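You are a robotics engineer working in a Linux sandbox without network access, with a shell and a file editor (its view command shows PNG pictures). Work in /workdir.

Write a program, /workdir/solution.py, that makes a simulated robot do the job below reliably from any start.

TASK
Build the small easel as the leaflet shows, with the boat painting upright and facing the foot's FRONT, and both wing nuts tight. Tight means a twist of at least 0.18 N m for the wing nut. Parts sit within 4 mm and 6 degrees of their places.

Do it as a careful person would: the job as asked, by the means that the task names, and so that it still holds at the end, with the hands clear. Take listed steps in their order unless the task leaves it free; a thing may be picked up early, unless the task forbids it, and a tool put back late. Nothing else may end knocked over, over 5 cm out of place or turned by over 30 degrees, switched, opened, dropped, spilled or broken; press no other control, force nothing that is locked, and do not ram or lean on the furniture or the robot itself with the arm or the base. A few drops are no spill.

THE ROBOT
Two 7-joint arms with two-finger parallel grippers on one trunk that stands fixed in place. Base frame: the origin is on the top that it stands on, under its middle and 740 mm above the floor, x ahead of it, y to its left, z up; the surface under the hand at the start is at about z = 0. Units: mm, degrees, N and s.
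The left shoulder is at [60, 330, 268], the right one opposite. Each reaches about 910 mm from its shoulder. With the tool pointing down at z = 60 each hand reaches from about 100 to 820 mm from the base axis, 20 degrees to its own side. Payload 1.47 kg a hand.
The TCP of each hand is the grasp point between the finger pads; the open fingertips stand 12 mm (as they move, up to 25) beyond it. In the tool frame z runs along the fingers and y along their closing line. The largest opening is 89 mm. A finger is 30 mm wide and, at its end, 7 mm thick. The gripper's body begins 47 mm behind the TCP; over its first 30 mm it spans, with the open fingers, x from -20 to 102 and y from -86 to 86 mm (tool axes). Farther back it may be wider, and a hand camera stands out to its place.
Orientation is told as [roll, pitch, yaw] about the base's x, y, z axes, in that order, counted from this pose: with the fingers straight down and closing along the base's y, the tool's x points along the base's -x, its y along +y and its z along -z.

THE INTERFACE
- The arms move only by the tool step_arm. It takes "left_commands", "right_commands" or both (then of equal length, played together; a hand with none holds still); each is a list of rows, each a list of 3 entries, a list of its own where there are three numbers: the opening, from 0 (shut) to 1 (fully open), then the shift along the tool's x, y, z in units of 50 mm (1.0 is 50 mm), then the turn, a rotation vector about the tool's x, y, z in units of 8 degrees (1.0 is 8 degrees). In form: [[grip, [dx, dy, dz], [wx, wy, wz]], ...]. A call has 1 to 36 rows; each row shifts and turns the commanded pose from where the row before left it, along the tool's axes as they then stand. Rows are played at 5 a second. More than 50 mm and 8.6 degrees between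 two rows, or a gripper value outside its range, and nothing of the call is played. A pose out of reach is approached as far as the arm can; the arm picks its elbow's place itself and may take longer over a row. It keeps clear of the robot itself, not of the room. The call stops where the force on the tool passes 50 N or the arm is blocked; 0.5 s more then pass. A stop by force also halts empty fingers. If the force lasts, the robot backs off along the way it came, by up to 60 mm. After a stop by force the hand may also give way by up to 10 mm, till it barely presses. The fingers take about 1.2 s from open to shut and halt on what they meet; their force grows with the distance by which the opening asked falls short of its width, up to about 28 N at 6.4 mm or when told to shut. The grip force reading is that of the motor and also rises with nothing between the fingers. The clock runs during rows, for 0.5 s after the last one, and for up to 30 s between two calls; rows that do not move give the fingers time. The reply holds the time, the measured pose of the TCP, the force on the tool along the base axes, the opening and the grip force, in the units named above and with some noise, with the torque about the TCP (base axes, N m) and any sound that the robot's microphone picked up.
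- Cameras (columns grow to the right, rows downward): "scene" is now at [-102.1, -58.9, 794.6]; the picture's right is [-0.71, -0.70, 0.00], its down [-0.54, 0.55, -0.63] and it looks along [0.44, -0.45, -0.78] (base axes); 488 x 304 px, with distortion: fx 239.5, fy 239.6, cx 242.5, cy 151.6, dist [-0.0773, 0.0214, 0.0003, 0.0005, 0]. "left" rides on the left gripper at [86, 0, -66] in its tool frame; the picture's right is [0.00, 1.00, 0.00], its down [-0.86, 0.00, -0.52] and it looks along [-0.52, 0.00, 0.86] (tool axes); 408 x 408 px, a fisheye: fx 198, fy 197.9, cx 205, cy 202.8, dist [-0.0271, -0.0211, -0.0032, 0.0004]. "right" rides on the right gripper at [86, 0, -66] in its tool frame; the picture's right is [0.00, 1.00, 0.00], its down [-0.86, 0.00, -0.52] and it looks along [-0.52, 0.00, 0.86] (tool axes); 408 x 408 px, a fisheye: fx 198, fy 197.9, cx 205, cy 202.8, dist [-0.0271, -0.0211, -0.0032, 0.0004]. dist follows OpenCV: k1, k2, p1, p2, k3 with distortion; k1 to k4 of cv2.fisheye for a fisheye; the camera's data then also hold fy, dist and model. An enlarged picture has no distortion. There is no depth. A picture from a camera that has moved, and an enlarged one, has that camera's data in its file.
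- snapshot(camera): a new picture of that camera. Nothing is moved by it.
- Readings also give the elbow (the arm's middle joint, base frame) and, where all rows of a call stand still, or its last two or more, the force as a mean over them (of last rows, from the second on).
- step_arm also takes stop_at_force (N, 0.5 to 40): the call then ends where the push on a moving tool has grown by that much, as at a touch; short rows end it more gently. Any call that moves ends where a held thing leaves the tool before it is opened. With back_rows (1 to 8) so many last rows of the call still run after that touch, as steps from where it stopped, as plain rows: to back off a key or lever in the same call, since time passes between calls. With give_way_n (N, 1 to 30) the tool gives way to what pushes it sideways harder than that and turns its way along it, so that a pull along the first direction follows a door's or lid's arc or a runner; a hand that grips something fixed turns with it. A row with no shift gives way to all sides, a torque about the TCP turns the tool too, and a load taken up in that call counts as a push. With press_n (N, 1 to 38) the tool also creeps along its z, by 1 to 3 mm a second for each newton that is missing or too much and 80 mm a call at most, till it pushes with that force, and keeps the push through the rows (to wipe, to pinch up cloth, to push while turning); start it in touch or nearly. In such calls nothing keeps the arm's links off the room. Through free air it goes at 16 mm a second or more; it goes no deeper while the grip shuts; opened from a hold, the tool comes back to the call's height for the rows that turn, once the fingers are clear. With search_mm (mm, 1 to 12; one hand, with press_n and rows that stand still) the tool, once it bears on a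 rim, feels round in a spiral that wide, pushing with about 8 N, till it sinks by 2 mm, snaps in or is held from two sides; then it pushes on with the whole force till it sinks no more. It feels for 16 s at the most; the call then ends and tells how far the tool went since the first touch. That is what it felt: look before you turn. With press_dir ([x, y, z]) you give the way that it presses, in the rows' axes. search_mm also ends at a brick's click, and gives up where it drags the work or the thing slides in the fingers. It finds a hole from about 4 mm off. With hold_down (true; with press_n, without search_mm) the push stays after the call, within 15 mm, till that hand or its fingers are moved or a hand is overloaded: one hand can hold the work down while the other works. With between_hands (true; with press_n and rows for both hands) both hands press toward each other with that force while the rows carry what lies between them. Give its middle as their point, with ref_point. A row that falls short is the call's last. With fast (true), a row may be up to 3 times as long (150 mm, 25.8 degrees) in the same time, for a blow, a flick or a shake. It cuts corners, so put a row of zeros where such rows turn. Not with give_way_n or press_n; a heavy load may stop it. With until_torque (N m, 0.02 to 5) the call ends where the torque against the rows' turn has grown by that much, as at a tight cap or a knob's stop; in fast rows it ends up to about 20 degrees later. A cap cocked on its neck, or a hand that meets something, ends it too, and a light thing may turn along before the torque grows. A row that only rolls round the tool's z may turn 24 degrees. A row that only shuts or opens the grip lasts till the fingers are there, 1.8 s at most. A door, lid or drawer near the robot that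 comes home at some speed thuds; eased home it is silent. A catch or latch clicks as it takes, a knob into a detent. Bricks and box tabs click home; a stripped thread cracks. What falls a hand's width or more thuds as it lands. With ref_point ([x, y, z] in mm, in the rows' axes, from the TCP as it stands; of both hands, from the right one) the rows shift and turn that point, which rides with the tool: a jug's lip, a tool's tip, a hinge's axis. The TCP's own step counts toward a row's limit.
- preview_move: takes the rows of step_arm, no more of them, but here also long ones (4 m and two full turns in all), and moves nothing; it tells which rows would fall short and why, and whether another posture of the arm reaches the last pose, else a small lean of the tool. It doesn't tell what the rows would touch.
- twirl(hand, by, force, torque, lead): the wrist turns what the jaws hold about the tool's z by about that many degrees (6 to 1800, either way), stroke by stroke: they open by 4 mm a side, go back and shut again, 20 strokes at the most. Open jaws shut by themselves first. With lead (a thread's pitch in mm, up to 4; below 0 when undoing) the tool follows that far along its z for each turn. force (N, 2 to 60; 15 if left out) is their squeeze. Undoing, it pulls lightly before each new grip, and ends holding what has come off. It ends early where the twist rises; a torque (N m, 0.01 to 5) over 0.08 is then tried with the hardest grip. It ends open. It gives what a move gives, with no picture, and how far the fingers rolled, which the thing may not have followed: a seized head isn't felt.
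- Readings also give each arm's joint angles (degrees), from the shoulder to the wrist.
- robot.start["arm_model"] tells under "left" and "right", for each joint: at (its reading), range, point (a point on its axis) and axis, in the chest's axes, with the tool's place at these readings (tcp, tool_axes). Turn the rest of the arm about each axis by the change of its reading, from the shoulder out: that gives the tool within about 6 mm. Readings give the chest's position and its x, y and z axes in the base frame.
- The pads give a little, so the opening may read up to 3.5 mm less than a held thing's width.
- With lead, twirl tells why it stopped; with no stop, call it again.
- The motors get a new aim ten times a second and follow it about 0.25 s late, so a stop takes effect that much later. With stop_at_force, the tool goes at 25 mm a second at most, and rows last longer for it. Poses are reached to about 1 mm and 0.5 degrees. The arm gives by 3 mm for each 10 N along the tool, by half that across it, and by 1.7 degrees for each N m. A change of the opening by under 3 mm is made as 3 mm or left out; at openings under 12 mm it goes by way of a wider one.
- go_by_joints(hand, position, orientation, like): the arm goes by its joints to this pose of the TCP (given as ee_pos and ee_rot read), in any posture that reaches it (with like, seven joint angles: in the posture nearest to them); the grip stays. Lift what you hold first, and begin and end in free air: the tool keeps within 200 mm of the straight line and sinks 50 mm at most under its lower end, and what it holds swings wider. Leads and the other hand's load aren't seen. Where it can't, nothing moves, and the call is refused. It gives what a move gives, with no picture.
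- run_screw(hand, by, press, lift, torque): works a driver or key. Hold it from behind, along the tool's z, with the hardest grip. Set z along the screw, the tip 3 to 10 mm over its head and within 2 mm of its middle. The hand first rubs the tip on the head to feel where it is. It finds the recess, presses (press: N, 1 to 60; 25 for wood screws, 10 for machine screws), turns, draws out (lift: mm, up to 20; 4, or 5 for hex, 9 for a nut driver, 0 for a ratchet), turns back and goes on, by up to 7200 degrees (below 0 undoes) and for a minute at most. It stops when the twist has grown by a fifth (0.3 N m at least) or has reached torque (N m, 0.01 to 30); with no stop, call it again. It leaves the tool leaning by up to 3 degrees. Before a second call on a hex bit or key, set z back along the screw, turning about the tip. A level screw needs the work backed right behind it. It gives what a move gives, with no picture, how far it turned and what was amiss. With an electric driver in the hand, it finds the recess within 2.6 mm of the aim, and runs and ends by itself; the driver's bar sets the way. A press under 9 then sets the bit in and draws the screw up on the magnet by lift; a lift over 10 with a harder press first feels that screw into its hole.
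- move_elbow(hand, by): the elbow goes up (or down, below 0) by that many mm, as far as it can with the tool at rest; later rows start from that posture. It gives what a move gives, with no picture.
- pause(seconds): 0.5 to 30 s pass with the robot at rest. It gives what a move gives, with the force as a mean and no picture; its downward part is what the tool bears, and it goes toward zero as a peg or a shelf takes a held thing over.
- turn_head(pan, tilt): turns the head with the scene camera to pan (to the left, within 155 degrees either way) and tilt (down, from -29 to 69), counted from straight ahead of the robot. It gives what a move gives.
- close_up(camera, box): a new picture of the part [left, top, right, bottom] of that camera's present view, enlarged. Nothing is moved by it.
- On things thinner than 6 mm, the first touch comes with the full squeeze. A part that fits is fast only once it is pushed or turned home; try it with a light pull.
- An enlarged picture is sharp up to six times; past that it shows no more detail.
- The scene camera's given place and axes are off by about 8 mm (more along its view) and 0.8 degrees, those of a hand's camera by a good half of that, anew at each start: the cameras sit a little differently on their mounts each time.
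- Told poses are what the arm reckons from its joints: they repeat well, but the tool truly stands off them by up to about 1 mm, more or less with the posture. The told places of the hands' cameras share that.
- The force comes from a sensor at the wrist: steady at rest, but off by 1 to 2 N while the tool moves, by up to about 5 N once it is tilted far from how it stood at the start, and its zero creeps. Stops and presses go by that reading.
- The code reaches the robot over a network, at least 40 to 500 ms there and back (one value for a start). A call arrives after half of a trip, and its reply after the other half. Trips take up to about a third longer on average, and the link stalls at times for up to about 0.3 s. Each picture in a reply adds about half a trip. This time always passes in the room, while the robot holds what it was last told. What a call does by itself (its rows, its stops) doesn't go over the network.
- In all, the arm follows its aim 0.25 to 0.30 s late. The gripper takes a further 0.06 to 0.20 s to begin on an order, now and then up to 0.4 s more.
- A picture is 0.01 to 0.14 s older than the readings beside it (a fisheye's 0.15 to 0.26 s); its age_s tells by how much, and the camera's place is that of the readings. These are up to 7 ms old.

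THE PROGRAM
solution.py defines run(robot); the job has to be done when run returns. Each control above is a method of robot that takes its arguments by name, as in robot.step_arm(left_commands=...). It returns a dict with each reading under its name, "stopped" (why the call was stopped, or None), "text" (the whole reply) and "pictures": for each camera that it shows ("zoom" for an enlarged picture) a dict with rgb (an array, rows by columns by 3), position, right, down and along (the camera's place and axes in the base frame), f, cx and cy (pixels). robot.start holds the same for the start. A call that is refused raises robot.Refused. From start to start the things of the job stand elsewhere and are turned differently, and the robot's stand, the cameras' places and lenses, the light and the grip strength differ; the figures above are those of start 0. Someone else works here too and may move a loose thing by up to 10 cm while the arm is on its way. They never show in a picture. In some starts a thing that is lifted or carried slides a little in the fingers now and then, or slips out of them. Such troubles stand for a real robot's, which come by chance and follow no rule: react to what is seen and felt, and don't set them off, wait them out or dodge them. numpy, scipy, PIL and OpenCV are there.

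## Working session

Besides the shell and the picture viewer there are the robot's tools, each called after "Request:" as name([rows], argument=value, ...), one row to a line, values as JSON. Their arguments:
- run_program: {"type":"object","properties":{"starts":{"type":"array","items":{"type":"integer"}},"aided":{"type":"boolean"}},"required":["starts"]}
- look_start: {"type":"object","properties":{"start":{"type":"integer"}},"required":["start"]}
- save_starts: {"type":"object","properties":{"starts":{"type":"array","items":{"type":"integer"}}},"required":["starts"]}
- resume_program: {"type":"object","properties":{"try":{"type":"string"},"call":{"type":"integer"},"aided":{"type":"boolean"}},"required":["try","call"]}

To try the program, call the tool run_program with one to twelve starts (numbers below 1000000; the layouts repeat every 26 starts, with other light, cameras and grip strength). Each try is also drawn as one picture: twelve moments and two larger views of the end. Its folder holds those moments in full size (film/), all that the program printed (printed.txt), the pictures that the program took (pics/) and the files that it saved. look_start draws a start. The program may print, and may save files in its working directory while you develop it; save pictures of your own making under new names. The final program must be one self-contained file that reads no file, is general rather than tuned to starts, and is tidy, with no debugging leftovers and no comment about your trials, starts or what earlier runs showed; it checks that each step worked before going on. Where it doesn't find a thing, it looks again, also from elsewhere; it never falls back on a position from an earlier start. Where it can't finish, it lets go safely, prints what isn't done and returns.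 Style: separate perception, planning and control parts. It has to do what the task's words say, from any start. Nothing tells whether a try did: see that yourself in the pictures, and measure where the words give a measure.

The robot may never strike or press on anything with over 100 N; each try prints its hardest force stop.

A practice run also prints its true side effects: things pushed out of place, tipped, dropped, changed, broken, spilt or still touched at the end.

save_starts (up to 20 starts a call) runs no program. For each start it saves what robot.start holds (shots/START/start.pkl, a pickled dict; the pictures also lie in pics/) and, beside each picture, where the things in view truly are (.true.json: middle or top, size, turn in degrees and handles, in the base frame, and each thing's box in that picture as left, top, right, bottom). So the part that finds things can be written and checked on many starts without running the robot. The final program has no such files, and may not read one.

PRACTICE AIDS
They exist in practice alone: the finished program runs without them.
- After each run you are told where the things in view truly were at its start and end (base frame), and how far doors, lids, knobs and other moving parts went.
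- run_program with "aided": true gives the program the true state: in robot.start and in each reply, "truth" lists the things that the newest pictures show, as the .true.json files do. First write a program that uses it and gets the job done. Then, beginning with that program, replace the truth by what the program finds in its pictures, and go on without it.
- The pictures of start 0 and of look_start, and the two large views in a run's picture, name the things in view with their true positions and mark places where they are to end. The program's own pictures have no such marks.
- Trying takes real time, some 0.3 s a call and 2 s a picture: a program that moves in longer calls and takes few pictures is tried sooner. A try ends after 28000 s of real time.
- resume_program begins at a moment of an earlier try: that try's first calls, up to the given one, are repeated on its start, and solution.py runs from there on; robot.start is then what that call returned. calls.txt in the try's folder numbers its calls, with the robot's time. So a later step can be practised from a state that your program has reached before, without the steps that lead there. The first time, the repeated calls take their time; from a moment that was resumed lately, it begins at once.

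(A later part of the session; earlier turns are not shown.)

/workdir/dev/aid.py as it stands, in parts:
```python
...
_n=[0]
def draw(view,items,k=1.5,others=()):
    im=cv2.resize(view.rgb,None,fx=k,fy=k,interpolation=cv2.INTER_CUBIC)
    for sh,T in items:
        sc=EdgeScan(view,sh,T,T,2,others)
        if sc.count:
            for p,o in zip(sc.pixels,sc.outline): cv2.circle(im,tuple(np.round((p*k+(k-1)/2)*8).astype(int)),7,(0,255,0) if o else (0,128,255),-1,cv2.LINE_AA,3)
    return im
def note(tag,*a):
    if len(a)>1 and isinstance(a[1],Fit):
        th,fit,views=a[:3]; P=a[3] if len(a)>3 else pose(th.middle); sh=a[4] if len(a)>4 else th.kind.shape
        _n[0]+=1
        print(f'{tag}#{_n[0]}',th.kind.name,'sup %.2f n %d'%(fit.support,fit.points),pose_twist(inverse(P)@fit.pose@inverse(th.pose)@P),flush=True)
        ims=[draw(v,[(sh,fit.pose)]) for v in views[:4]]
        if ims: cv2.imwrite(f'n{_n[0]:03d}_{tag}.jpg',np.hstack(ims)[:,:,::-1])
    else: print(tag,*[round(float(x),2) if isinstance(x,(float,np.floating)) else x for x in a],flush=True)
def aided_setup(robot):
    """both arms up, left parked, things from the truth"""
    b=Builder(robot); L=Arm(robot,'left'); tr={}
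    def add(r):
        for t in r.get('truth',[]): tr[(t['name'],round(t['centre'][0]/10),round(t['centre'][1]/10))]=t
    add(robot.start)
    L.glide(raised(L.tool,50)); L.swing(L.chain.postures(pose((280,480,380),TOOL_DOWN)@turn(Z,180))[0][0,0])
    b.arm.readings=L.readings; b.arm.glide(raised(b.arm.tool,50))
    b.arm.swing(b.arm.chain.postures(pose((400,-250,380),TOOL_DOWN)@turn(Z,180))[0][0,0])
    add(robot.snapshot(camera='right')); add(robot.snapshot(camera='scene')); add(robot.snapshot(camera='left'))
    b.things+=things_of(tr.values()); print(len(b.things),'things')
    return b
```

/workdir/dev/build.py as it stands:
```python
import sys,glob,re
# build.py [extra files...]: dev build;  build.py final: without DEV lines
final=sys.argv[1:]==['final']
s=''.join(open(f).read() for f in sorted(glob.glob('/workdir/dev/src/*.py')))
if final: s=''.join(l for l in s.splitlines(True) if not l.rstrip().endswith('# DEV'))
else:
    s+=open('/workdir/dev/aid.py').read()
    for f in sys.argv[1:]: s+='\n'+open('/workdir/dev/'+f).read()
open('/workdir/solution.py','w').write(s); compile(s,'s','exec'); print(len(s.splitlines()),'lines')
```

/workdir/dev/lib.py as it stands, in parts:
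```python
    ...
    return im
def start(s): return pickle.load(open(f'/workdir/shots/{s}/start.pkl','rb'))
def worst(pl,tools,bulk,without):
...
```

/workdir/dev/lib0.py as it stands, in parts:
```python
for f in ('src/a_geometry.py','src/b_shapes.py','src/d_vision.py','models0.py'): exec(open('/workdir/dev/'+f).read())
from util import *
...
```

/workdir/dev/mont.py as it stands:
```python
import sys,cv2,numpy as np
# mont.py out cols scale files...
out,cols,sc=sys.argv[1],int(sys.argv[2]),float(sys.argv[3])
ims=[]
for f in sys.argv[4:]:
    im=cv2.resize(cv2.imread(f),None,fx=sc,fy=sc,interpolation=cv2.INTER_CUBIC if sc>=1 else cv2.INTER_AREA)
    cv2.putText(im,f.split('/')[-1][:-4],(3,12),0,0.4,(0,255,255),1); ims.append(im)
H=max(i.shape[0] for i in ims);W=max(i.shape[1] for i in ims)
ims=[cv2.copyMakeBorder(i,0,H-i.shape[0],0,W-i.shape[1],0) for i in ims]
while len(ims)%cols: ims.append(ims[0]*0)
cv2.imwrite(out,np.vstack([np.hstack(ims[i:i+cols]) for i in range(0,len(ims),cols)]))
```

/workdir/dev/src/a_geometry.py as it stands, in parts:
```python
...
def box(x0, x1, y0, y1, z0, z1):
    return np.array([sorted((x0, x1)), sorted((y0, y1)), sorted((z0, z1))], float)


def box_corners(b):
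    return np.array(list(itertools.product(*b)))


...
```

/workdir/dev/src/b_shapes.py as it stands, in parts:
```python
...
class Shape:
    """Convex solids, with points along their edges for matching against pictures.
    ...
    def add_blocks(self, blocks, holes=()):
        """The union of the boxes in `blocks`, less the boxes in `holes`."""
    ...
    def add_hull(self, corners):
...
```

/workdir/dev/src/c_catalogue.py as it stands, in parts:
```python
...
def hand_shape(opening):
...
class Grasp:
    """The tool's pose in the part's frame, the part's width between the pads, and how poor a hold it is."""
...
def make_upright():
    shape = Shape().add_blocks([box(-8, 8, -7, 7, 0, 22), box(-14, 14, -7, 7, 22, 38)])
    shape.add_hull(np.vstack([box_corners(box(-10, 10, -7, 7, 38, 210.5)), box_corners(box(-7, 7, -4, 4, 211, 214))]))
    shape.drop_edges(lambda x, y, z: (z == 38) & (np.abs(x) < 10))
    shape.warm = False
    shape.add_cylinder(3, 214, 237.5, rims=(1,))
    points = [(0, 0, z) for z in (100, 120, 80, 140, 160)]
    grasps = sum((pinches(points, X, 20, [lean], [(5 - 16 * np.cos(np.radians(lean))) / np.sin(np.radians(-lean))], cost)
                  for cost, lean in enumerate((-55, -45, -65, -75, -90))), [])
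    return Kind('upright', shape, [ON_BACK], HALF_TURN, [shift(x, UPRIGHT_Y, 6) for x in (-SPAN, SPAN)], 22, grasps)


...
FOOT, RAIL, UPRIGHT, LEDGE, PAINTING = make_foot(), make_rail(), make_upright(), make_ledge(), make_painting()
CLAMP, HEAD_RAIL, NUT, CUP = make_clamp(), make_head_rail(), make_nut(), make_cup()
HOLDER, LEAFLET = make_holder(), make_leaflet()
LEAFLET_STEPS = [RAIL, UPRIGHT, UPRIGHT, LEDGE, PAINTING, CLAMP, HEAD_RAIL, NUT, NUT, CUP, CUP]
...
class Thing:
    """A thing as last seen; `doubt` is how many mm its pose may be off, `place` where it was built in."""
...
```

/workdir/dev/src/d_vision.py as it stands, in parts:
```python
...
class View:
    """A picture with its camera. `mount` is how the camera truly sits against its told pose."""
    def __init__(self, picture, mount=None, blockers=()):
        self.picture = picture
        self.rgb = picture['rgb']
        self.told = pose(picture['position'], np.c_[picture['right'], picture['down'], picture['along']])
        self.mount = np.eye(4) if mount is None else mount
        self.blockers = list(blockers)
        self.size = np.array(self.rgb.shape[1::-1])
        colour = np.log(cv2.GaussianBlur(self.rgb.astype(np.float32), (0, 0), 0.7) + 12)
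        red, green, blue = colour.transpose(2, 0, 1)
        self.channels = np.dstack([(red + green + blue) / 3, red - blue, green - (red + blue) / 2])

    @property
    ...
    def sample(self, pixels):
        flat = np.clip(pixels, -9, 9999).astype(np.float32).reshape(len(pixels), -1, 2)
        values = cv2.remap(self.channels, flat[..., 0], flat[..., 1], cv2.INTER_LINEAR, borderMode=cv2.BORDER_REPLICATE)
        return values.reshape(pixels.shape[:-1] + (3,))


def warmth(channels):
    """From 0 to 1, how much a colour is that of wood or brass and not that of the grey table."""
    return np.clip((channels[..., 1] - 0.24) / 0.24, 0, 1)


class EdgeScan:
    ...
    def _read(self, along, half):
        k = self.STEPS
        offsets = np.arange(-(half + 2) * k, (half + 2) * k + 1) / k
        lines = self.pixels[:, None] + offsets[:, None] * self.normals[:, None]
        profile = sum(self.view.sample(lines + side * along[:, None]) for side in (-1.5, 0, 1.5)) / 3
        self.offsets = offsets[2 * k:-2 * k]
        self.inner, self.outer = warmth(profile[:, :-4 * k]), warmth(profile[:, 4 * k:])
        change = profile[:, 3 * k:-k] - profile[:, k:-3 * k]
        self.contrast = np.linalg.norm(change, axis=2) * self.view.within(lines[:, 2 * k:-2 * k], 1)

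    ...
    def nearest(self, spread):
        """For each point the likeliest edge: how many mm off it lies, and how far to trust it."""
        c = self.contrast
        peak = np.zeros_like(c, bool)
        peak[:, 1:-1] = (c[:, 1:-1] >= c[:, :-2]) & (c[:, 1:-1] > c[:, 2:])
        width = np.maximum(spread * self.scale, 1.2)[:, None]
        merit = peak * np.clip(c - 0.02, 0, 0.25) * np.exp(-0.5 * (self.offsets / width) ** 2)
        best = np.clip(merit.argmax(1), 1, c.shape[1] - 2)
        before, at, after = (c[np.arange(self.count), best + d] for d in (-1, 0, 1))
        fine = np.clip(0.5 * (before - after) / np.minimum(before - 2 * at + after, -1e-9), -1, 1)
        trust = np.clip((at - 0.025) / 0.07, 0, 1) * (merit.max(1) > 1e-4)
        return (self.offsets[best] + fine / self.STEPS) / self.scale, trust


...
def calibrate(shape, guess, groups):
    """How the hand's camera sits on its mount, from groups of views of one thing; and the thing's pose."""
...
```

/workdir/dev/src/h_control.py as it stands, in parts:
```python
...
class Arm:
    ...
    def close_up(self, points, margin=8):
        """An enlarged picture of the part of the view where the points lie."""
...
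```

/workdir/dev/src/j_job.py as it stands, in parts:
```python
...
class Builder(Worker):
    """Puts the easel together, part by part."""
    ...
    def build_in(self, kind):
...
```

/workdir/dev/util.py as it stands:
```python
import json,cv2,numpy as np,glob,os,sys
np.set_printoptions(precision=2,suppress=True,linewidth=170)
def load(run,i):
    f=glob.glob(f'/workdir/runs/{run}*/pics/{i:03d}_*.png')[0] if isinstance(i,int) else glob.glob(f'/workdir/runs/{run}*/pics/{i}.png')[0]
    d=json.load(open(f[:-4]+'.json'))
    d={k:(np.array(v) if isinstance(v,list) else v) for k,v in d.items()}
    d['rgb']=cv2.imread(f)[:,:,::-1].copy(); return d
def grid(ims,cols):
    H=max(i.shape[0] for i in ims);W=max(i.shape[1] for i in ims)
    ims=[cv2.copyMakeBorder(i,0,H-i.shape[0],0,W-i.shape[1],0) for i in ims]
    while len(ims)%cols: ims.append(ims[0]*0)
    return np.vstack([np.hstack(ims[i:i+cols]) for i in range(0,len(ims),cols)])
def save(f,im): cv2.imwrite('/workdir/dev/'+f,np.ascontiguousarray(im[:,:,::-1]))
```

View /workdir/dev/m.png

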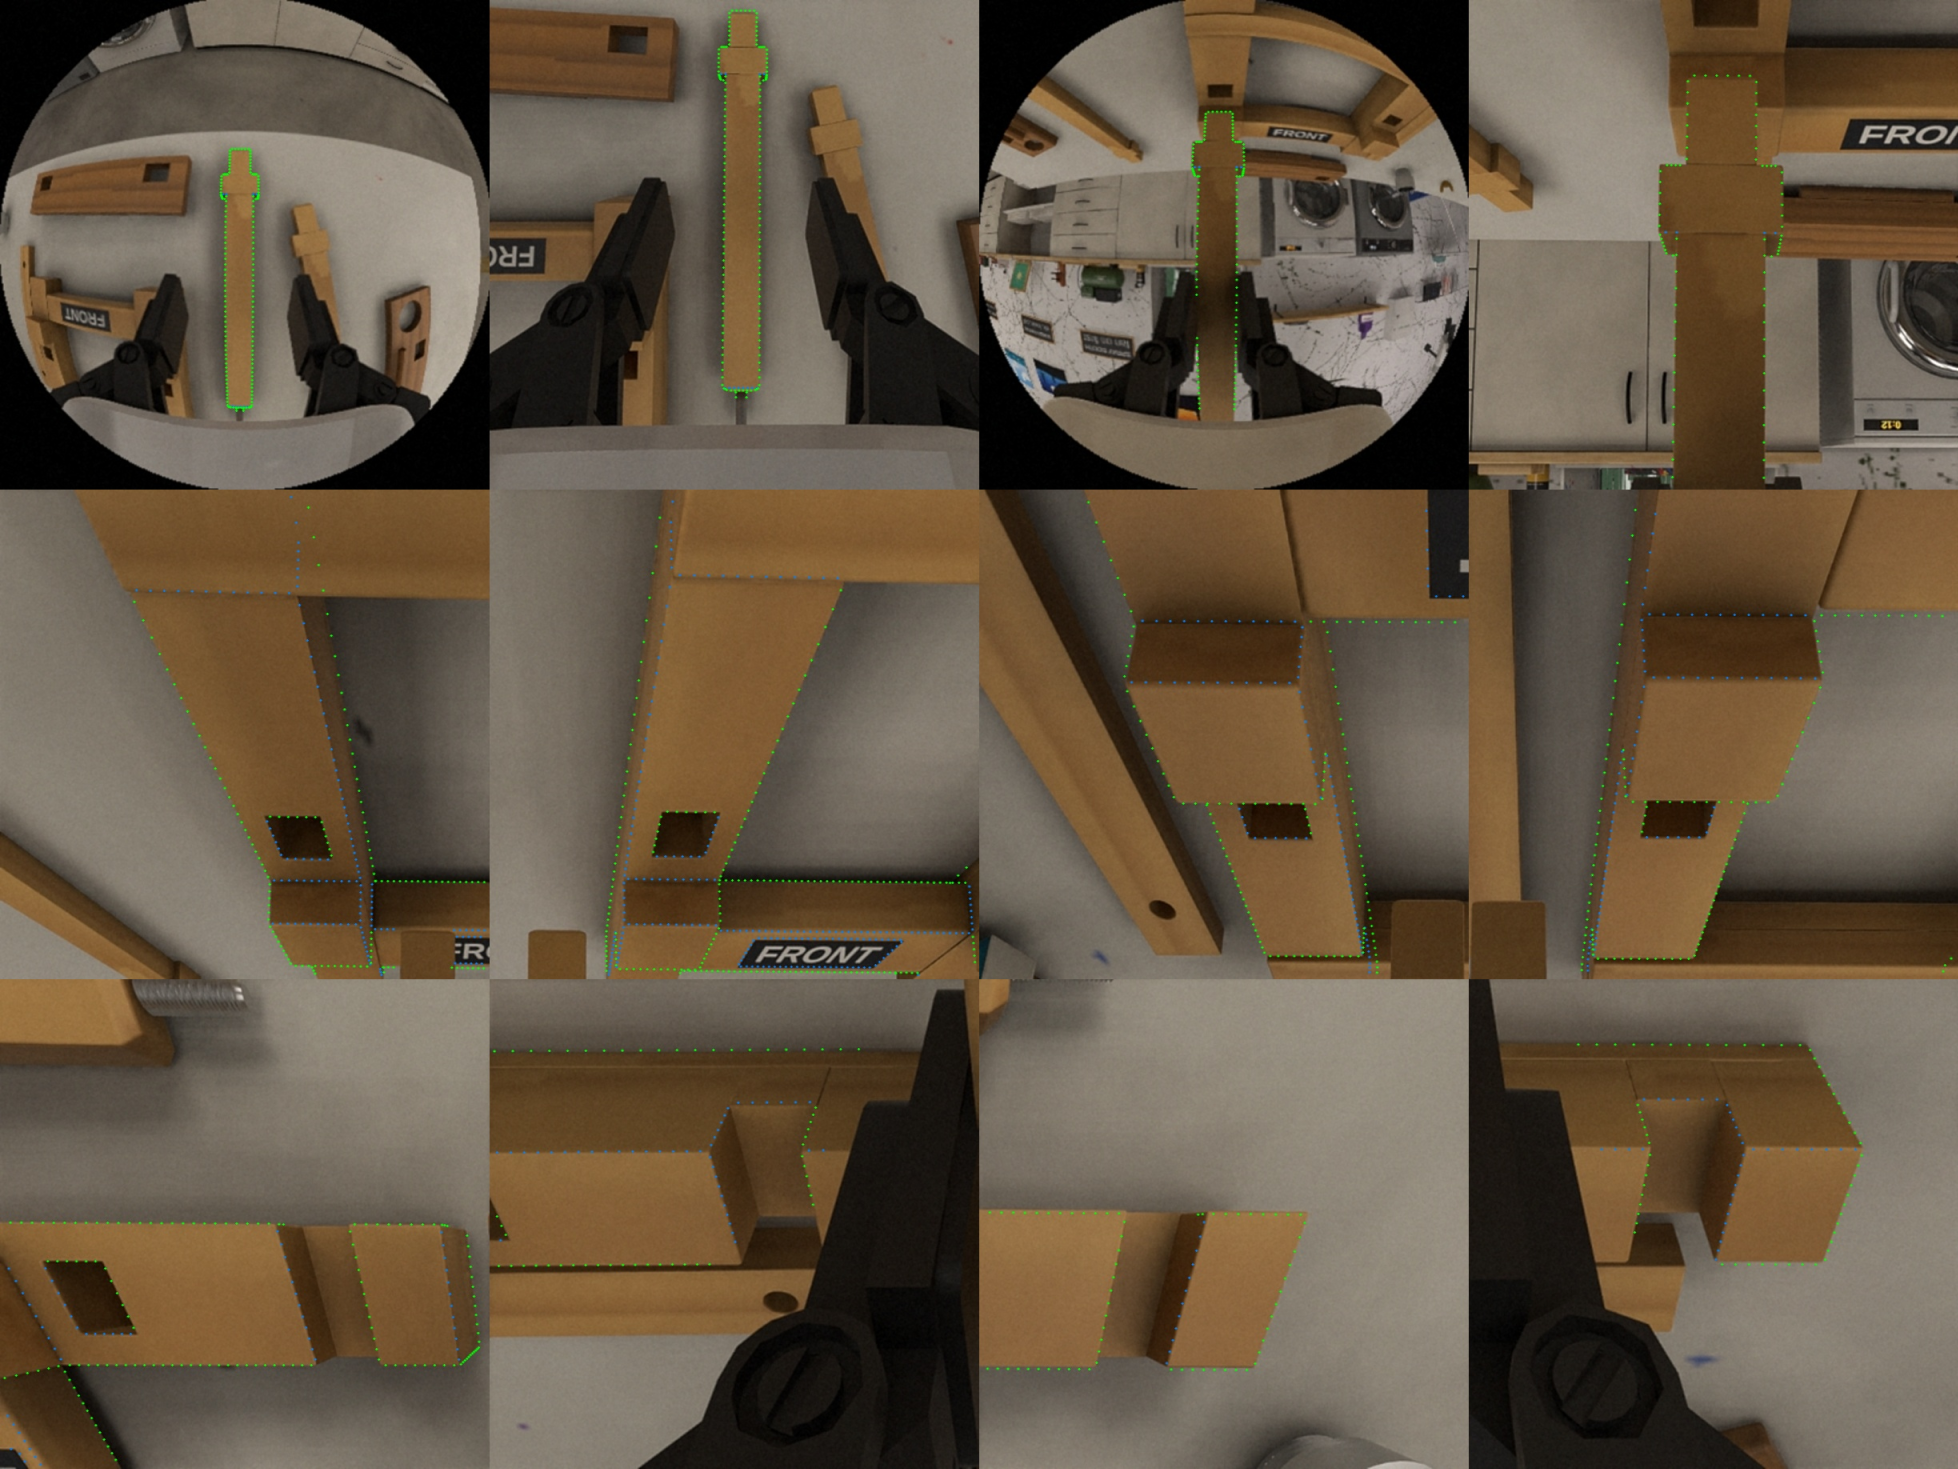

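```bash
cd /workdir; ls runs/013_start7/pics/*.png | tail -22 | xargs -n1 basename | tr '\n' ' '; sed -n 108,125p runs/013_start7/calls.txt | tr '\n' ';'; python dev/mont.py dev/m.png 2 2 $(ls runs/013_start7/pics/*.png | tail -12 | sed -n '1,2p;11,12p')
```

```text
090_right.png 091_zoom.png 101_right.png 102_zoom.png 119_right.png 120_zoom.png 127_zoom.png 131_zoom.png 134_right.png 135_zoom.png 148_right.png 149_zoom.png 158_right.png 159_zoom.png 174_right.png 175_zoom.png 183_zoom.png 186_zoom.png 189_right.png 190_zoom.png 203_right.png 204_zoom.png 108 127.2 s step_arm;109 128.3 s pause;110 128.5 s close_up;111 130.4 s step_arm;112 131.6 s pause;113 131.8 s snapshot;114 132.0 s close_up;115 132.9 s step_arm;116 134.1 s pause;117 134.9 s step_arm;118 136.1 s pause;119 136.9 s step_arm;120 138.1 s pause;121 139.0 s step_arm;122 140.1 s pause;123 141.6 s step_arm;124 142.7 s pause;125 142.8 s snapshot;
```

View /workdir/dev/m.png

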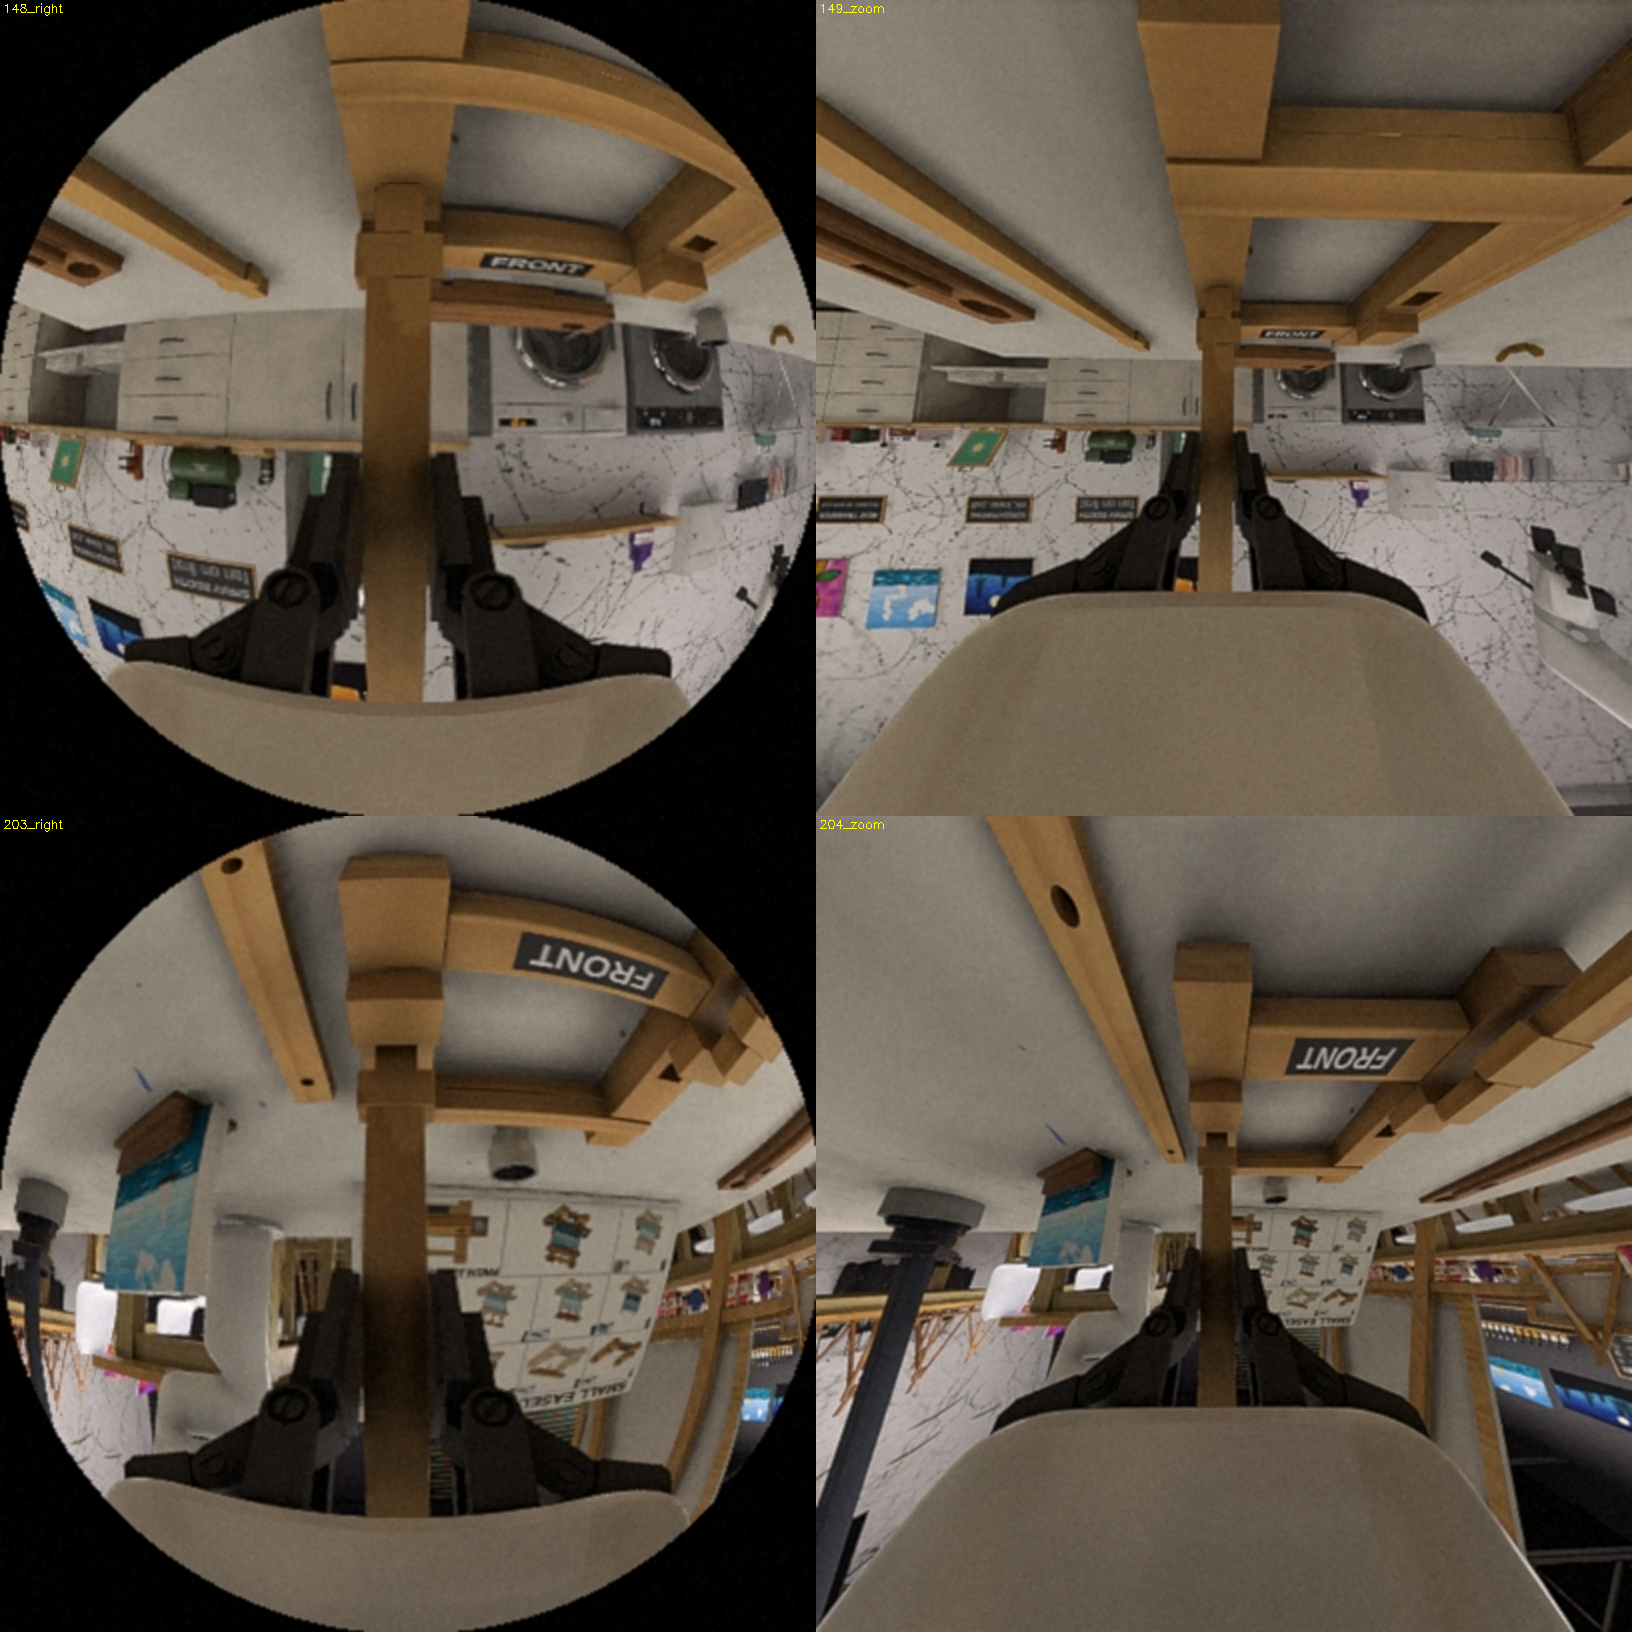

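```bash
cd /workdir; cat > solution.py <<'E'
import numpy as np
from scipy.spatial.transform import Rotation as Rot
def run(robot):
    s=robot.start; print([k for k in s])
    R=Rot.from_euler('xyz',s['right_ee_rot'],degrees=True).as_matrix()@np.diag([-1,1,-1.])
    def show(x): print(x['right_ee_pos'],x['right_ee_rot'],x['right_contact_force'],x['right_ft_torque'],x['stopped'],x['text'][-200:] if 0 else '')
    show(s)
    robot.close_up(camera='right',box=[170,60,240,130])
    d=(R.T@[0,0,-1]).tolist()
    for n in (4,8,14,20):
        x=robot.step_arm(right_commands=[[0,[0,0,0],[0,0,0]]]*8,press_n=n,press_dir=d); show(x)
        robot.close_up(camera='right',box=[170,60,240,130])
    print(x['text'])
E
```

```text
(no output)
```

Request:
resume_program(try="013_start7", call=124)

```text
start 7: the program ran to its end; ended at 153 s after 9 calls; force stops 0; side effects: ez post0 is still touched; picture: runs/014_start7/film.png
truly, at the start (base frame, mm): easel foot middle [551.0, -260.0, 22.0], turned 136.0 degrees; notched back rail middle [394.0, -6.0, 13.0], turned -127.0 degrees; easel upright middle [698.0, -296.0, 7.0], turned 136.0 degrees; dipper cup middle [499.0, 0.0, 16.0], turned -67.0 degrees; easel upright middle [720.0, -377.0, 7.0], turned 148.0 degrees; dipper cup middle [471.0, -362.0, 16.0], turned -11.0 degrees; easel ledge middle [732.0, -517.0, 11.0], turned -125.0 degrees; small boat painting middle [296.0, -157.0, 68.0], turned 163.0 degrees; canvas clamp middle [666.0, -135.0, 11.0], turned -48.0 degrees; head rail middle [482.0, -157.0, 6.0], turned -133.0 degrees; wing nut middle [396.0, 84.0, 11.0], turned -171.0 degrees; wing nut middle [320.0, 44.0, 9.0], turned -86.0 degrees; leaflet middle [370.0, -564.0, 133.0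], turned 129.0 degrees; canvas holder middle [296.0, -157.0, 15.0], turned 163.0 degrees
truly, at the end (base frame, mm): easel foot middle [551.0, -260.0, 22.0], turned 136.0 degrees; notched back rail middle [513.0, -299.0, 17.0], turned 136.0 degrees; easel upright middle [609.0, -303.0, 146.0], turned -43.0 degrees; dipper cup middle [499.0, 0.0, 16.0], turned -67.0 degrees; easel upright middle [720.0, -377.0, 7.0], turned 148.0 degrees; dipper cup middle [471.0, -362.0, 16.0], turned -11.0 degrees; easel ledge middle [732.0, -517.0, 11.0], turned -125.0 degrees; small boat painting middle [296.0, -157.0, 68.0], turned 163.0 degrees; canvas clamp middle [666.0, -135.0, 11.0], turned -48.0 degrees; head rail middle [482.0, -157.0, 6.0], turned -133.0 degrees; wing nut middle [396.0, 84.0, 11.0], turned -171.0 degrees; wing nut middle [320.0, 44.0, 9.0], turned -86.0 degrees; leaflet middle [370.0, -564.0, 133.0], turned 129.0 degrees; canvas holder middle [296.0, -157.0, 15.0], turned 163.0 degrees
['stopped', 'text', 'time', 'left_ee_pos', 'left_ee_rot', 'left_contact_force', 'left_mean force', 'left_ft_torque', 'left_gripper_width', 'left_finger_force', 'left_joint angles', 'left_elbow', 'right_ee_pos', 'right_ee_rot', 'right_contact_force', 'right_mean force', 'right_ft_torque', 'right_gripper_width', 'right_finger_force', 'right_joint angles', 'right_elbow', 'chest position', 'chest axes', 'head pan, tilt', 'pictures', 'arm_model']
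[585.9, -323.0, 145.1] [-1.0, -54.0, 46.9] [-0.1, 0.3, 0.5] [-0.02, -0.03, -0.08] None 
[586.3, -323.2, 145.0] [-0.8, -54.1, 46.8] [-1.3, 0.2, 4.1] [0.08, 0.05, -0.04] None 
[586.7, -322.9, 144.8] [-1.0, -54.4, 46.9] [-0.9, 0.3, 6.8] [0.09, 0.02, -0.04] None 
[588.4, -322.7, 144.4] [-1.3, -55.0, 47.3] [-1.5, 1.3, 13.0] [0.31, -0.05, -0.02] None 
[589.6, -322.5, 137.7] [-1.5, -55.3, 47.5] [-0.7, 2.0, 15.3] [0.35, -0.13, -0.04] None 
time: 152.5
left_ee_pos: [280.2, 479.4, 380.3]
left_ee_rot: [-0.1, 0.3, -180.0]
left_contact_force: [0.1, 0.2, 0.3]
left_mean force: [0.14, 0.21, 0.29]
left_ft_torque: [-0.03, 0.02, 0.01]
left_gripper_width: 88.9
left_finger_force: 0.1
left_joint angles: [-34.9, -39.8, 0.4, 126.0, 0.4, 93.6, -34.6]
left_elbow: [-61.0, 244.9, 527.0]
right_ee_pos: [589.6, -322.5, 137.7]
right_ee_rot: [-1.5, -55.3, 47.5]
right_contact_force: [-0.7, 2.0, 15.3]
right_mean force: [-1.09, 1.98, 15.76]
right_ft_torque: [0.35, -0.13, -0.04]
right_gripper_width: 19.9
right_finger_force: 20.4
right_joint angles: [-11.4, 11.0, -0.6, 131.8, 90.5, 44.1, 46.5]
right_elbow: [165.0, -352.1, 545.9]
right joints allow a turn about the tool's z of: [130.0, -220.0]
chest position: [-0.1, -0.0, 267.8]
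chest axes: [[1.0, 0.0, 0.0003], [0.0, 1.0, -0.0002], [-0.0003, 0.0002, 1.0]]
head pan, tilt: [-13.9, 53.2]
```

```bash
cd /workdir; python dev/mont.py dev/m.png 5 1 runs/014_start7/pics/*zoom.png
```

```text
(no output)
```

View /workdir/dev/m.png

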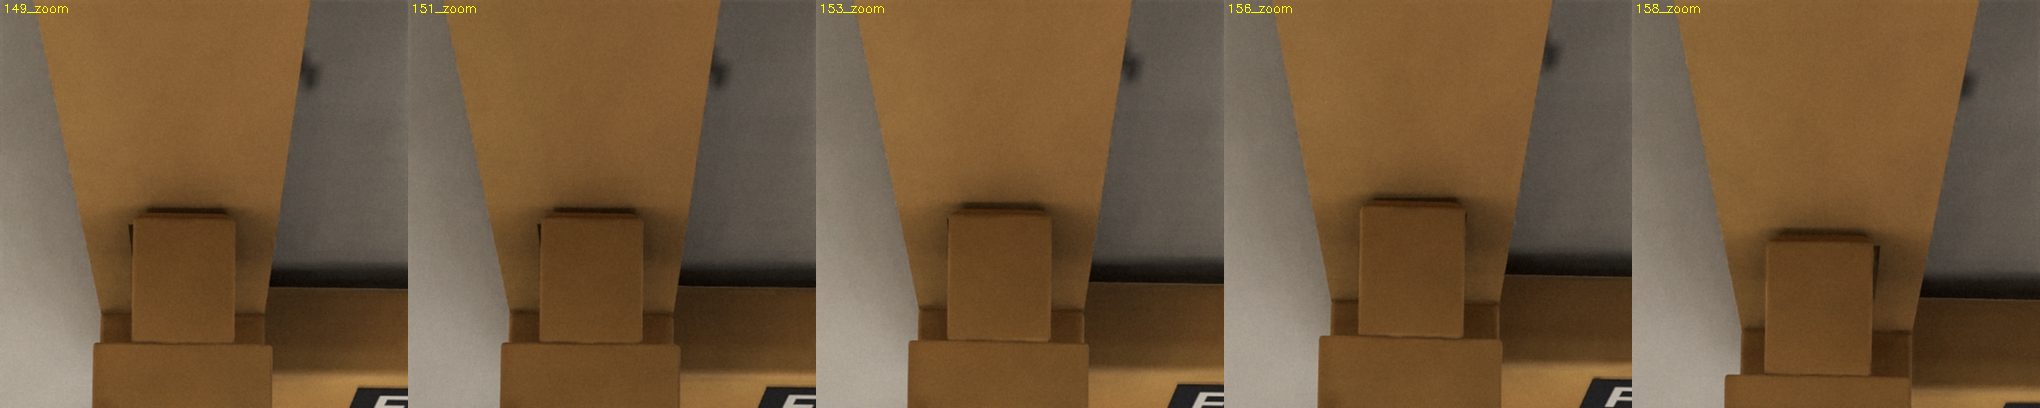

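```bash
cd /workdir/dev; cat > tb.py <<'E'
from lib import *
# profiles across the shaft in the wide and the zoom picture
for i,row in ((134,190),(135,250),(119,150),(120,250)):
    p=load('013',i); im=p['rgb'].astype(float)[row-4:row+5].mean(0)
    g=np.linalg.norm(np.diff(im,axis=0),axis=1); gl=np.linalg.norm(np.diff(np.log(im+12),axis=0),axis=1)
    idx=[k for k in range(150,260) if g[k]>12 and g[k]>=g[k-1] and g[k]>g[k+1]]
    for k in idx[:3]:
        sub=lambda a:(lambda j:j+.5+.5*(a[j-1]-a[j+1])/(a[j-1]-2*a[j]+a[j+1]))(k-1+int(np.argmax(a[k-1:k+2])))
        print(i,k,round(sub(g),2),round(sub(gl),2),im[k-4:k+6,2].round(),im[k-4:k+6,0].round())
E
python tb.py
```

```text
134 163 163.44 163.46 [100.  97.  96.  95.  87.  61.  58.  86.  89.  88.] [123. 122. 120. 119. 110.  81.  77. 106. 111. 110.]
134 165 165.51 165.5 [96. 95. 87. 61. 58. 86. 89. 88. 86. 81.] [120. 119. 110.  81.  77. 106. 111. 110. 109. 103.]
134 171 171.49 171.48 [89. 88. 86. 81. 75. 90. 95. 93. 90. 78.] [111. 110. 109. 103.  97. 111. 117. 114. 110.  97.]
135 150 150.45 150.42 [ 96.  99. 105.  49.  60. 103.  99.  99.  99.  97.] [121. 125. 128.  70.  80. 125. 124. 124. 124. 123.]
135 171 171.71 171.93 [94. 95. 97. 97. 92. 57. 34. 31. 31. 32.] [119. 120. 121. 124. 127. 104.  92.  93.  93.  93.]
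135 246 246.58 246.48 [ 38.  37.  36.  36.  49.  85. 103. 101. 101. 102.] [101. 100.  99.  96.  99. 124. 134. 128. 128. 128.]
119 151 151.54 151.56 [39. 38. 37. 37. 36. 27. 25. 30. 35. 44.] [89. 86. 85. 84. 79. 64. 56. 57. 58. 63.]
119 156 156.26 156.14 [27. 25. 30. 35. 44. 55. 59. 62. 65. 64.] [64. 56. 57. 58. 63. 70. 71. 73. 76. 76.]
119 182 182.34 182.49 [112. 115. 115. 109.  92.  69.  57.  54.  54.  54.] [133. 136. 138. 139. 136. 131. 132. 134. 135. 135.]
120 173 173.77 173.99 [103. 104. 105. 104. 102.  75.  52.  55.  51.  50.] [121. 122. 122. 123. 127. 113. 110. 124. 124. 124.]
120 248 248.5 248.49 [52. 53. 54. 58. 65. 83. 93. 96. 97. 95.] [130. 130. 132. 131. 122. 120. 117. 115. 114. 114.]
```

```bash
cd /workdir/dev; python - <<'E'
s=open('src/d_vision.py').read()
s=s.replace('''        colour = np.log(cv2.GaussianBlur(self.rgb.astype(np.float32), (0, 0), 0.7) + 12)
        red, green, blue = colour.transpose(2, 0, 1)
        self.channels = np.dstack([(red + green + blue) / 3, red - blue, green - (red + blue) / 2])
''','''        self.smooth = cv2.GaussianBlur(self.rgb.astype(np.float32), (0, 0), 0.7)
''')
s=s.replace('cv2.remap(self.channels,','cv2.remap(self.smooth,')
s=s.replace('''def warmth(channels):
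    """From 0 to 1, how much a colour is that of wood or brass and not that of the grey table."""
    return np.clip((channels[..., 1] - 0.24) / 0.24, 0, 1)
''','''def tones(rgb):
    """Lightness, red against blue, and green against both, on a scale that the exposure does not change."""
    return np.log(rgb + 12) @ np.array([[1 / 3, 1, -0.5], [1 / 3, 0, 1], [1 / 3, -1, -0.5]], np.float32)


def warmth(tone):
    """From 0 to 1, how much a colour is that of wood or brass and not that of the grey table."""
    return np.clip((tone[..., 1] - 0.24) / 0.24, 0, 1)
''')
s=s.replace('''        profile = sum(self.view.sample(lines + side * along[:, None]) for side in (-1.5, 0, 1.5)) / 3
''','''        colours = sum(self.view.sample(lines + side * along[:, None]) for side in (-1.5, 0, 1.5)) / 3
        profile = tones(colours)
        self.steepness = np.linalg.norm(colours[:, 3 * k:-k] - colours[:, k:-3 * k], axis=2)
''')
s=s.replace('''        best = np.clip(merit.argmax(1), 1, c.shape[1] - 2)
        before, at, after = (c[np.arange(self.count), best + d] for d in (-1, 0, 1))
''','''        rows, best = np.arange(self.count), np.clip(merit.argmax(1), 2, c.shape[1] - 3)
        trust = np.clip((c[rows, best] - 0.025) / 0.07, 0, 1) * (merit.max(1) > 1e-4)
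        best += np.argmax([self.steepness[rows, best + d] for d in (-1, 0, 1)], 0) - 1
        before, at, after = (self.steepness[rows, best + d] for d in (-1, 0, 1))
''').replace('''        trust = np.clip((at - 0.025) / 0.07, 0, 1) * (merit.max(1) > 1e-4)
''','')
open('src/d_vision.py','w').write(s)
s=open('src/c_catalogue.py').read()
s=s.replace('''    shape = Shape().add_blocks([box(-8, 8, -7, 7, 0, 22), box(-14, 14, -7, 7, 22, 38)])
''','''    shape = Shape().add_blocks([box(-14, 14, -7, 7, 22, 38)])
    shape.add_hull(np.vstack([box_corners(box(-8, 8, -7, 7, 1.5, 22)), box_corners(box(-6.6, 6.6, -5.6, 5.6, 0, 1))]))
''').replace("(z == 38) & (np.abs(x) < 10))","np.isin(z, (22, 38)) & (np.abs(x) < 10) & (np.abs(y) < 7))")
open('src/c_catalogue.py','w').write(s)
s=open('aid.py').read()
s=s.replace('''def note(tag,*a):
''','''KINDS=[FOOT,RAIL,UPRIGHT,LEDGE,PAINTING,CLAMP,HEAD_RAIL,NUT,CUP,HOLDER,LEAFLET]
DUMP=False; RESUME=None; _B=[None]; _calls=[0]
class Spy:
    def __init__(s,r): s._r=r; s.start=r.start; s.Refused=r.Refused
    def __getattr__(s,k):
        f=getattr(s._r,k)
        def g(**a):
            try: return f(**a)
            finally: _calls[0]+=1
        return g
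def checkpoint():
    import pickle
    b=_B[0]
    if b is None: return
    d=dict(things=[(KINDS.index(t.kind),t.pose,t.doubt,None if t.place is None else [i for i,P in enumerate(t.kind.places) if P is t.place][0]) for t in b.things],
      mount=b.arm.mount,grip=b.arm.grip,held=None if b.held is None else b.things.index(b.held),hold=None if b.hold is None else vars(b.hold),
      extra={k:v for k,v in vars(b).items() if isinstance(v,(np.ndarray,float,int))},table=getattr(b.planner,'table',None),lens={k:v for k,v in b.arm.lens.picture.items() if k!='rgb'})
    with open('ck.pkl','ab') as f: pickle.dump((_calls[0],d),f)
def restore(robot,d):
    robot.start['pictures']={'right':dict(d['lens'],rgb=np.zeros((408,408,3),np.uint8)),'left':dict(d['lens'],rgb=np.zeros((408,408,3),np.uint8))}
    b=Builder(robot); _B[0]=b
    b.things+=[Thing(KINDS[k],T,dd,None if p is None else KINDS[k].places[p]) for k,T,dd,p in d['things']]
    b.arm.mount,b.arm.grip=d['mount'],d['grip']; vars(b).update(d['extra'])
    if d['table'] is not None: b.planner.table=d['table']
    if d['held'] is not None: b.held,b.hold=b.things[d['held']],Grasp(**d['hold'])
    return b
def note(tag,*a):
    checkpoint(); print(f'[{_calls[0]}]',end=' ')
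''')
s=s.replace('''        ims=[draw(v''','''        if DUMP:
            import pickle; pickle.dump(dict(kind=KINDS.index(th.kind),guess=th.pose,fit=fit.pose,pivot=P,views=[(v.picture,v.mount,v.blockers[0][1] if v.blockers else None) for v in views],opening=_B[0].arm.opening),open(f'n{_n[0]:03d}_{tag}.pkl','wb'))
        ims=[draw(v''')
s=s.replace('''    b=Builder(robot); L=Arm''','''    robot=Spy(robot)
    if RESUME:
        import pickle,base64; _calls[0],d=pickle.loads(base64.b64decode(RESUME)); return restore(robot,d)
    b=_B[0]=Builder(robot); L=Arm''')
open('aid.py','w').write(s)
s=open('build.py').read()
s=s.replace("    for f in sys.argv[1:]: s+=","""    if '@' in sys.argv:
        import pickle,base64
        i=sys.argv.index('@'); run,call=sys.argv[i+1],int(sys.argv[i+2]); del sys.argv[i:]
        f=open(glob.glob(f'/workdir/runs/{run}_*/ck.pkl')[0],'rb'); best=None
        while f.peek(1):
            c,d=pickle.load(f)
            if c<=call: best=(c,d)
        print('checkpoint',best[0]); s+='RESUME=%r\\n'%base64.b64encode(pickle.dumps((call,best[1]))).decode()
    for f in sys.argv[1:]: s+=""")
open('build.py','w').write(s)
s=open('lib.py').read()
a=s.index('def draw'); b=s.index('def start')
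s=s[:a]+'''def dump(run,n):
    d=pickle.load(open(_g.glob(f'/workdir/runs/{run}_*/n{n:03d}_*.pkl')[0],'rb')); d['kind']=KINDS[d['kind']]
    d['views']=[View(p,m,[(hand_shape(round(d['opening'])),T)]) for p,m,T in d['views']]; return d
'''+s[b:]
open('lib.py','w').write(s)
E
cat > x2.py <<'E'
DUMP=True
def run(robot):
    b=aided_setup(robot); b.calibrate()
    b.measure_hold_=b.measure_hold
    def mh():
        h=b.hold; b.measure_hold_()
        if b.held.kind is UPRIGHT: b.hold=h
    b.measure_hold=mh
    for kind in LEAFLET_STEPS[:3]: b.build_in(kind); note('done',kind.name)
E
python build.py x2.py
```

```text
1479 lines
```

Request:
run_program(starts=[7], aided=true)

```text
start 7: the program ran to its end; ended at 192 s after 168 calls; force stops 0; side effects: none; picture: runs/015_start7/film.png
truly, at the start (base frame, mm): easel foot middle [551.0, -260.0, 22.0], turned 136.0 degrees; notched back rail middle [394.0, -6.0, 13.0], turned -127.0 degrees; easel upright middle [698.0, -296.0, 7.0], turned 136.0 degrees; dipper cup middle [499.0, 0.0, 16.0], turned -67.0 degrees; easel upright middle [720.0, -377.0, 7.0], turned 148.0 degrees; dipper cup middle [471.0, -362.0, 16.0], turned -11.0 degrees; easel ledge middle [732.0, -517.0, 11.0], turned -125.0 degrees; small boat painting middle [296.0, -157.0, 68.0], turned 163.0 degrees; canvas clamp middle [666.0, -135.0, 11.0], turned -48.0 degrees; head rail middle [482.0, -157.0, 6.0], turned -133.0 degrees; wing nut middle [396.0, 84.0, 11.0], turned -171.0 degrees; wing nut middle [320.0, 44.0, 9.0], turned -86.0 degrees; leaflet middle [370.0, -564.0, 133.0], turned 129.0 degrees; canvas holder middle [296.0, -157.0, 15.0], turned 163.0 degrees
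truly, at the end (base frame, mm): easel foot middle [551.0, -260.0, 22.0], turned 136.0 degrees; notched back rail middle [513.0, -300.0, 17.0], turned 136.0 degrees; easel upright middle [606.0, -305.0, 125.0], turned -44.0 degrees; dipper cup middle [499.0, 0.0, 16.0], turned -67.0 degrees; easel upright middle [505.0, -208.0, 125.0], turned 137.0 degrees; dipper cup middle [471.0, -362.0, 16.0], turned -11.0 degrees; easel ledge middle [732.0, -517.0, 11.0], turned -125.0 degrees; small boat painting middle [296.0, -157.0, 68.0], turned 163.0 degrees; canvas clamp middle [666.0, -135.0, 11.0], turned -48.0 degrees; head rail middle [482.0, -157.0, 6.0], turned -133.0 degrees; wing nut middle [396.0, 84.0, 11.0], turned -171.0 degrees; wing nut middle [320.0, 44.0, 9.0], turned -86.0 degrees; canvas holder middle [296.0, -157.0, 15.0], turned 163.0 degrees; leaflet middle [370.0, -564.0, 133.0], turned 129.0 degrees
14 things
calib 7 [ 3.47  1.99  5.67 -0.03  0.37 -0.02  0.23  0.3  -0.22  0.06  0.01  0.21] [0.5 0.4 0.4 0.5 1.8 1.4 0.8] [0.92, 0.92, 0.96, 0.99, 0.96, 0.92, 0.96]
[33] plan back rail 0.0 0.19 38
[40] sight#1 back rail sup 1.00 n 203 [-0.06  0.78 -0.37 -0.03  0.02 -0.35]
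[50] closed 16.1 [-0.1  0.   0.1] [0.09 0.26 0.03 0.1  0.23 0.05]
[54] hold#2 back rail sup 0.98 n 137 [-0.02 -0.44  0.42 -0.12 -0.37 -0.09]
[65] socket#3 foot sup 1.00 n 446 [-0.28  0.36  0.08  0.19 -0.08  0.09]
[68] hold#4 back rail sup 0.95 n 133 [-1.14 -0.28  0.5  -0.07 -0.34  0.05]
[76] over [ 0.65  0.4  31.98 -0.11 -0.01 -0.05] [-0.1  0.1 -0.3]
[78] down [ 0.31 -0.53 -0.52 -0.01 -0.21  0.25] [-1.4  0.1  3.4] [ 0.01  0.07 -0.06] None
[82] done back rail
[82] plan upright 0 1.52 42
[88] sight#5 upright sup 0.96 n 375 [-1.16  0.52  0.22 -0.03  0.03 -0.22]
[98] closed 19.9 [-0.3  0.   0.2] [-0.33  0.28 -0.51  0.14  0.14 -0.34]
[102] hold#6 upright sup 0.97 n 267 [ 0.53 -0.53  0.8  -0.17 -0.58  0.17]
[112] socket#7 foot sup 0.85 n 568 [-0.22 -0.69 -0.35 -0.09 -0.    0.05]
[115] hold#8 upright sup 0.93 n 260 [ 0.08  0.18  1.43 -0.3  -0.4   0.21]
[117] over [-0.01 -0.03 26.85  0.1   0.    0.05] [-0.3  0.  -0.8]
[119] down [ 0.62  0.46  0.21  0.   -0.17  0.1 ] [-2.2  0.1  5.2] [ 0.12 -0.01 -0.03] None
[123] done upright
[123] plan upright 1 2.02 42
[130] sight#9 upright sup 0.96 n 310 [-0.61  1.03 -0.34 -0.02  0.01  0.02]
[136] closed 19.9 [0.  0.3 0.4] [-0.35 -0.05  0.14 -0.04  0.03 -0.05]
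[140] hold#10 upright sup 0.95 n 258 [-0.36 -0.4   0.45 -0.13 -0.23  0.05]
[151] socket#11 foot sup 0.94 n 394 [ 1.19 -0.19 -0.16 -0.19  0.11 -0.09]
[154] hold#12 upright sup 0.94 n 254 [-0.58 -0.53  0.37 -0.07 -0.21  0.01]
[162] over [ 0.6   0.05 26.98  0.1  -0.28 -0.05] [-0.4  0.1 -0.5]
[164] down [ 0.03  0.2  -0.3   0.4   0.07  0.31] [-1.6  0.5  5.5] [-0.1   0.18  0.04] None
[168] done upright
```

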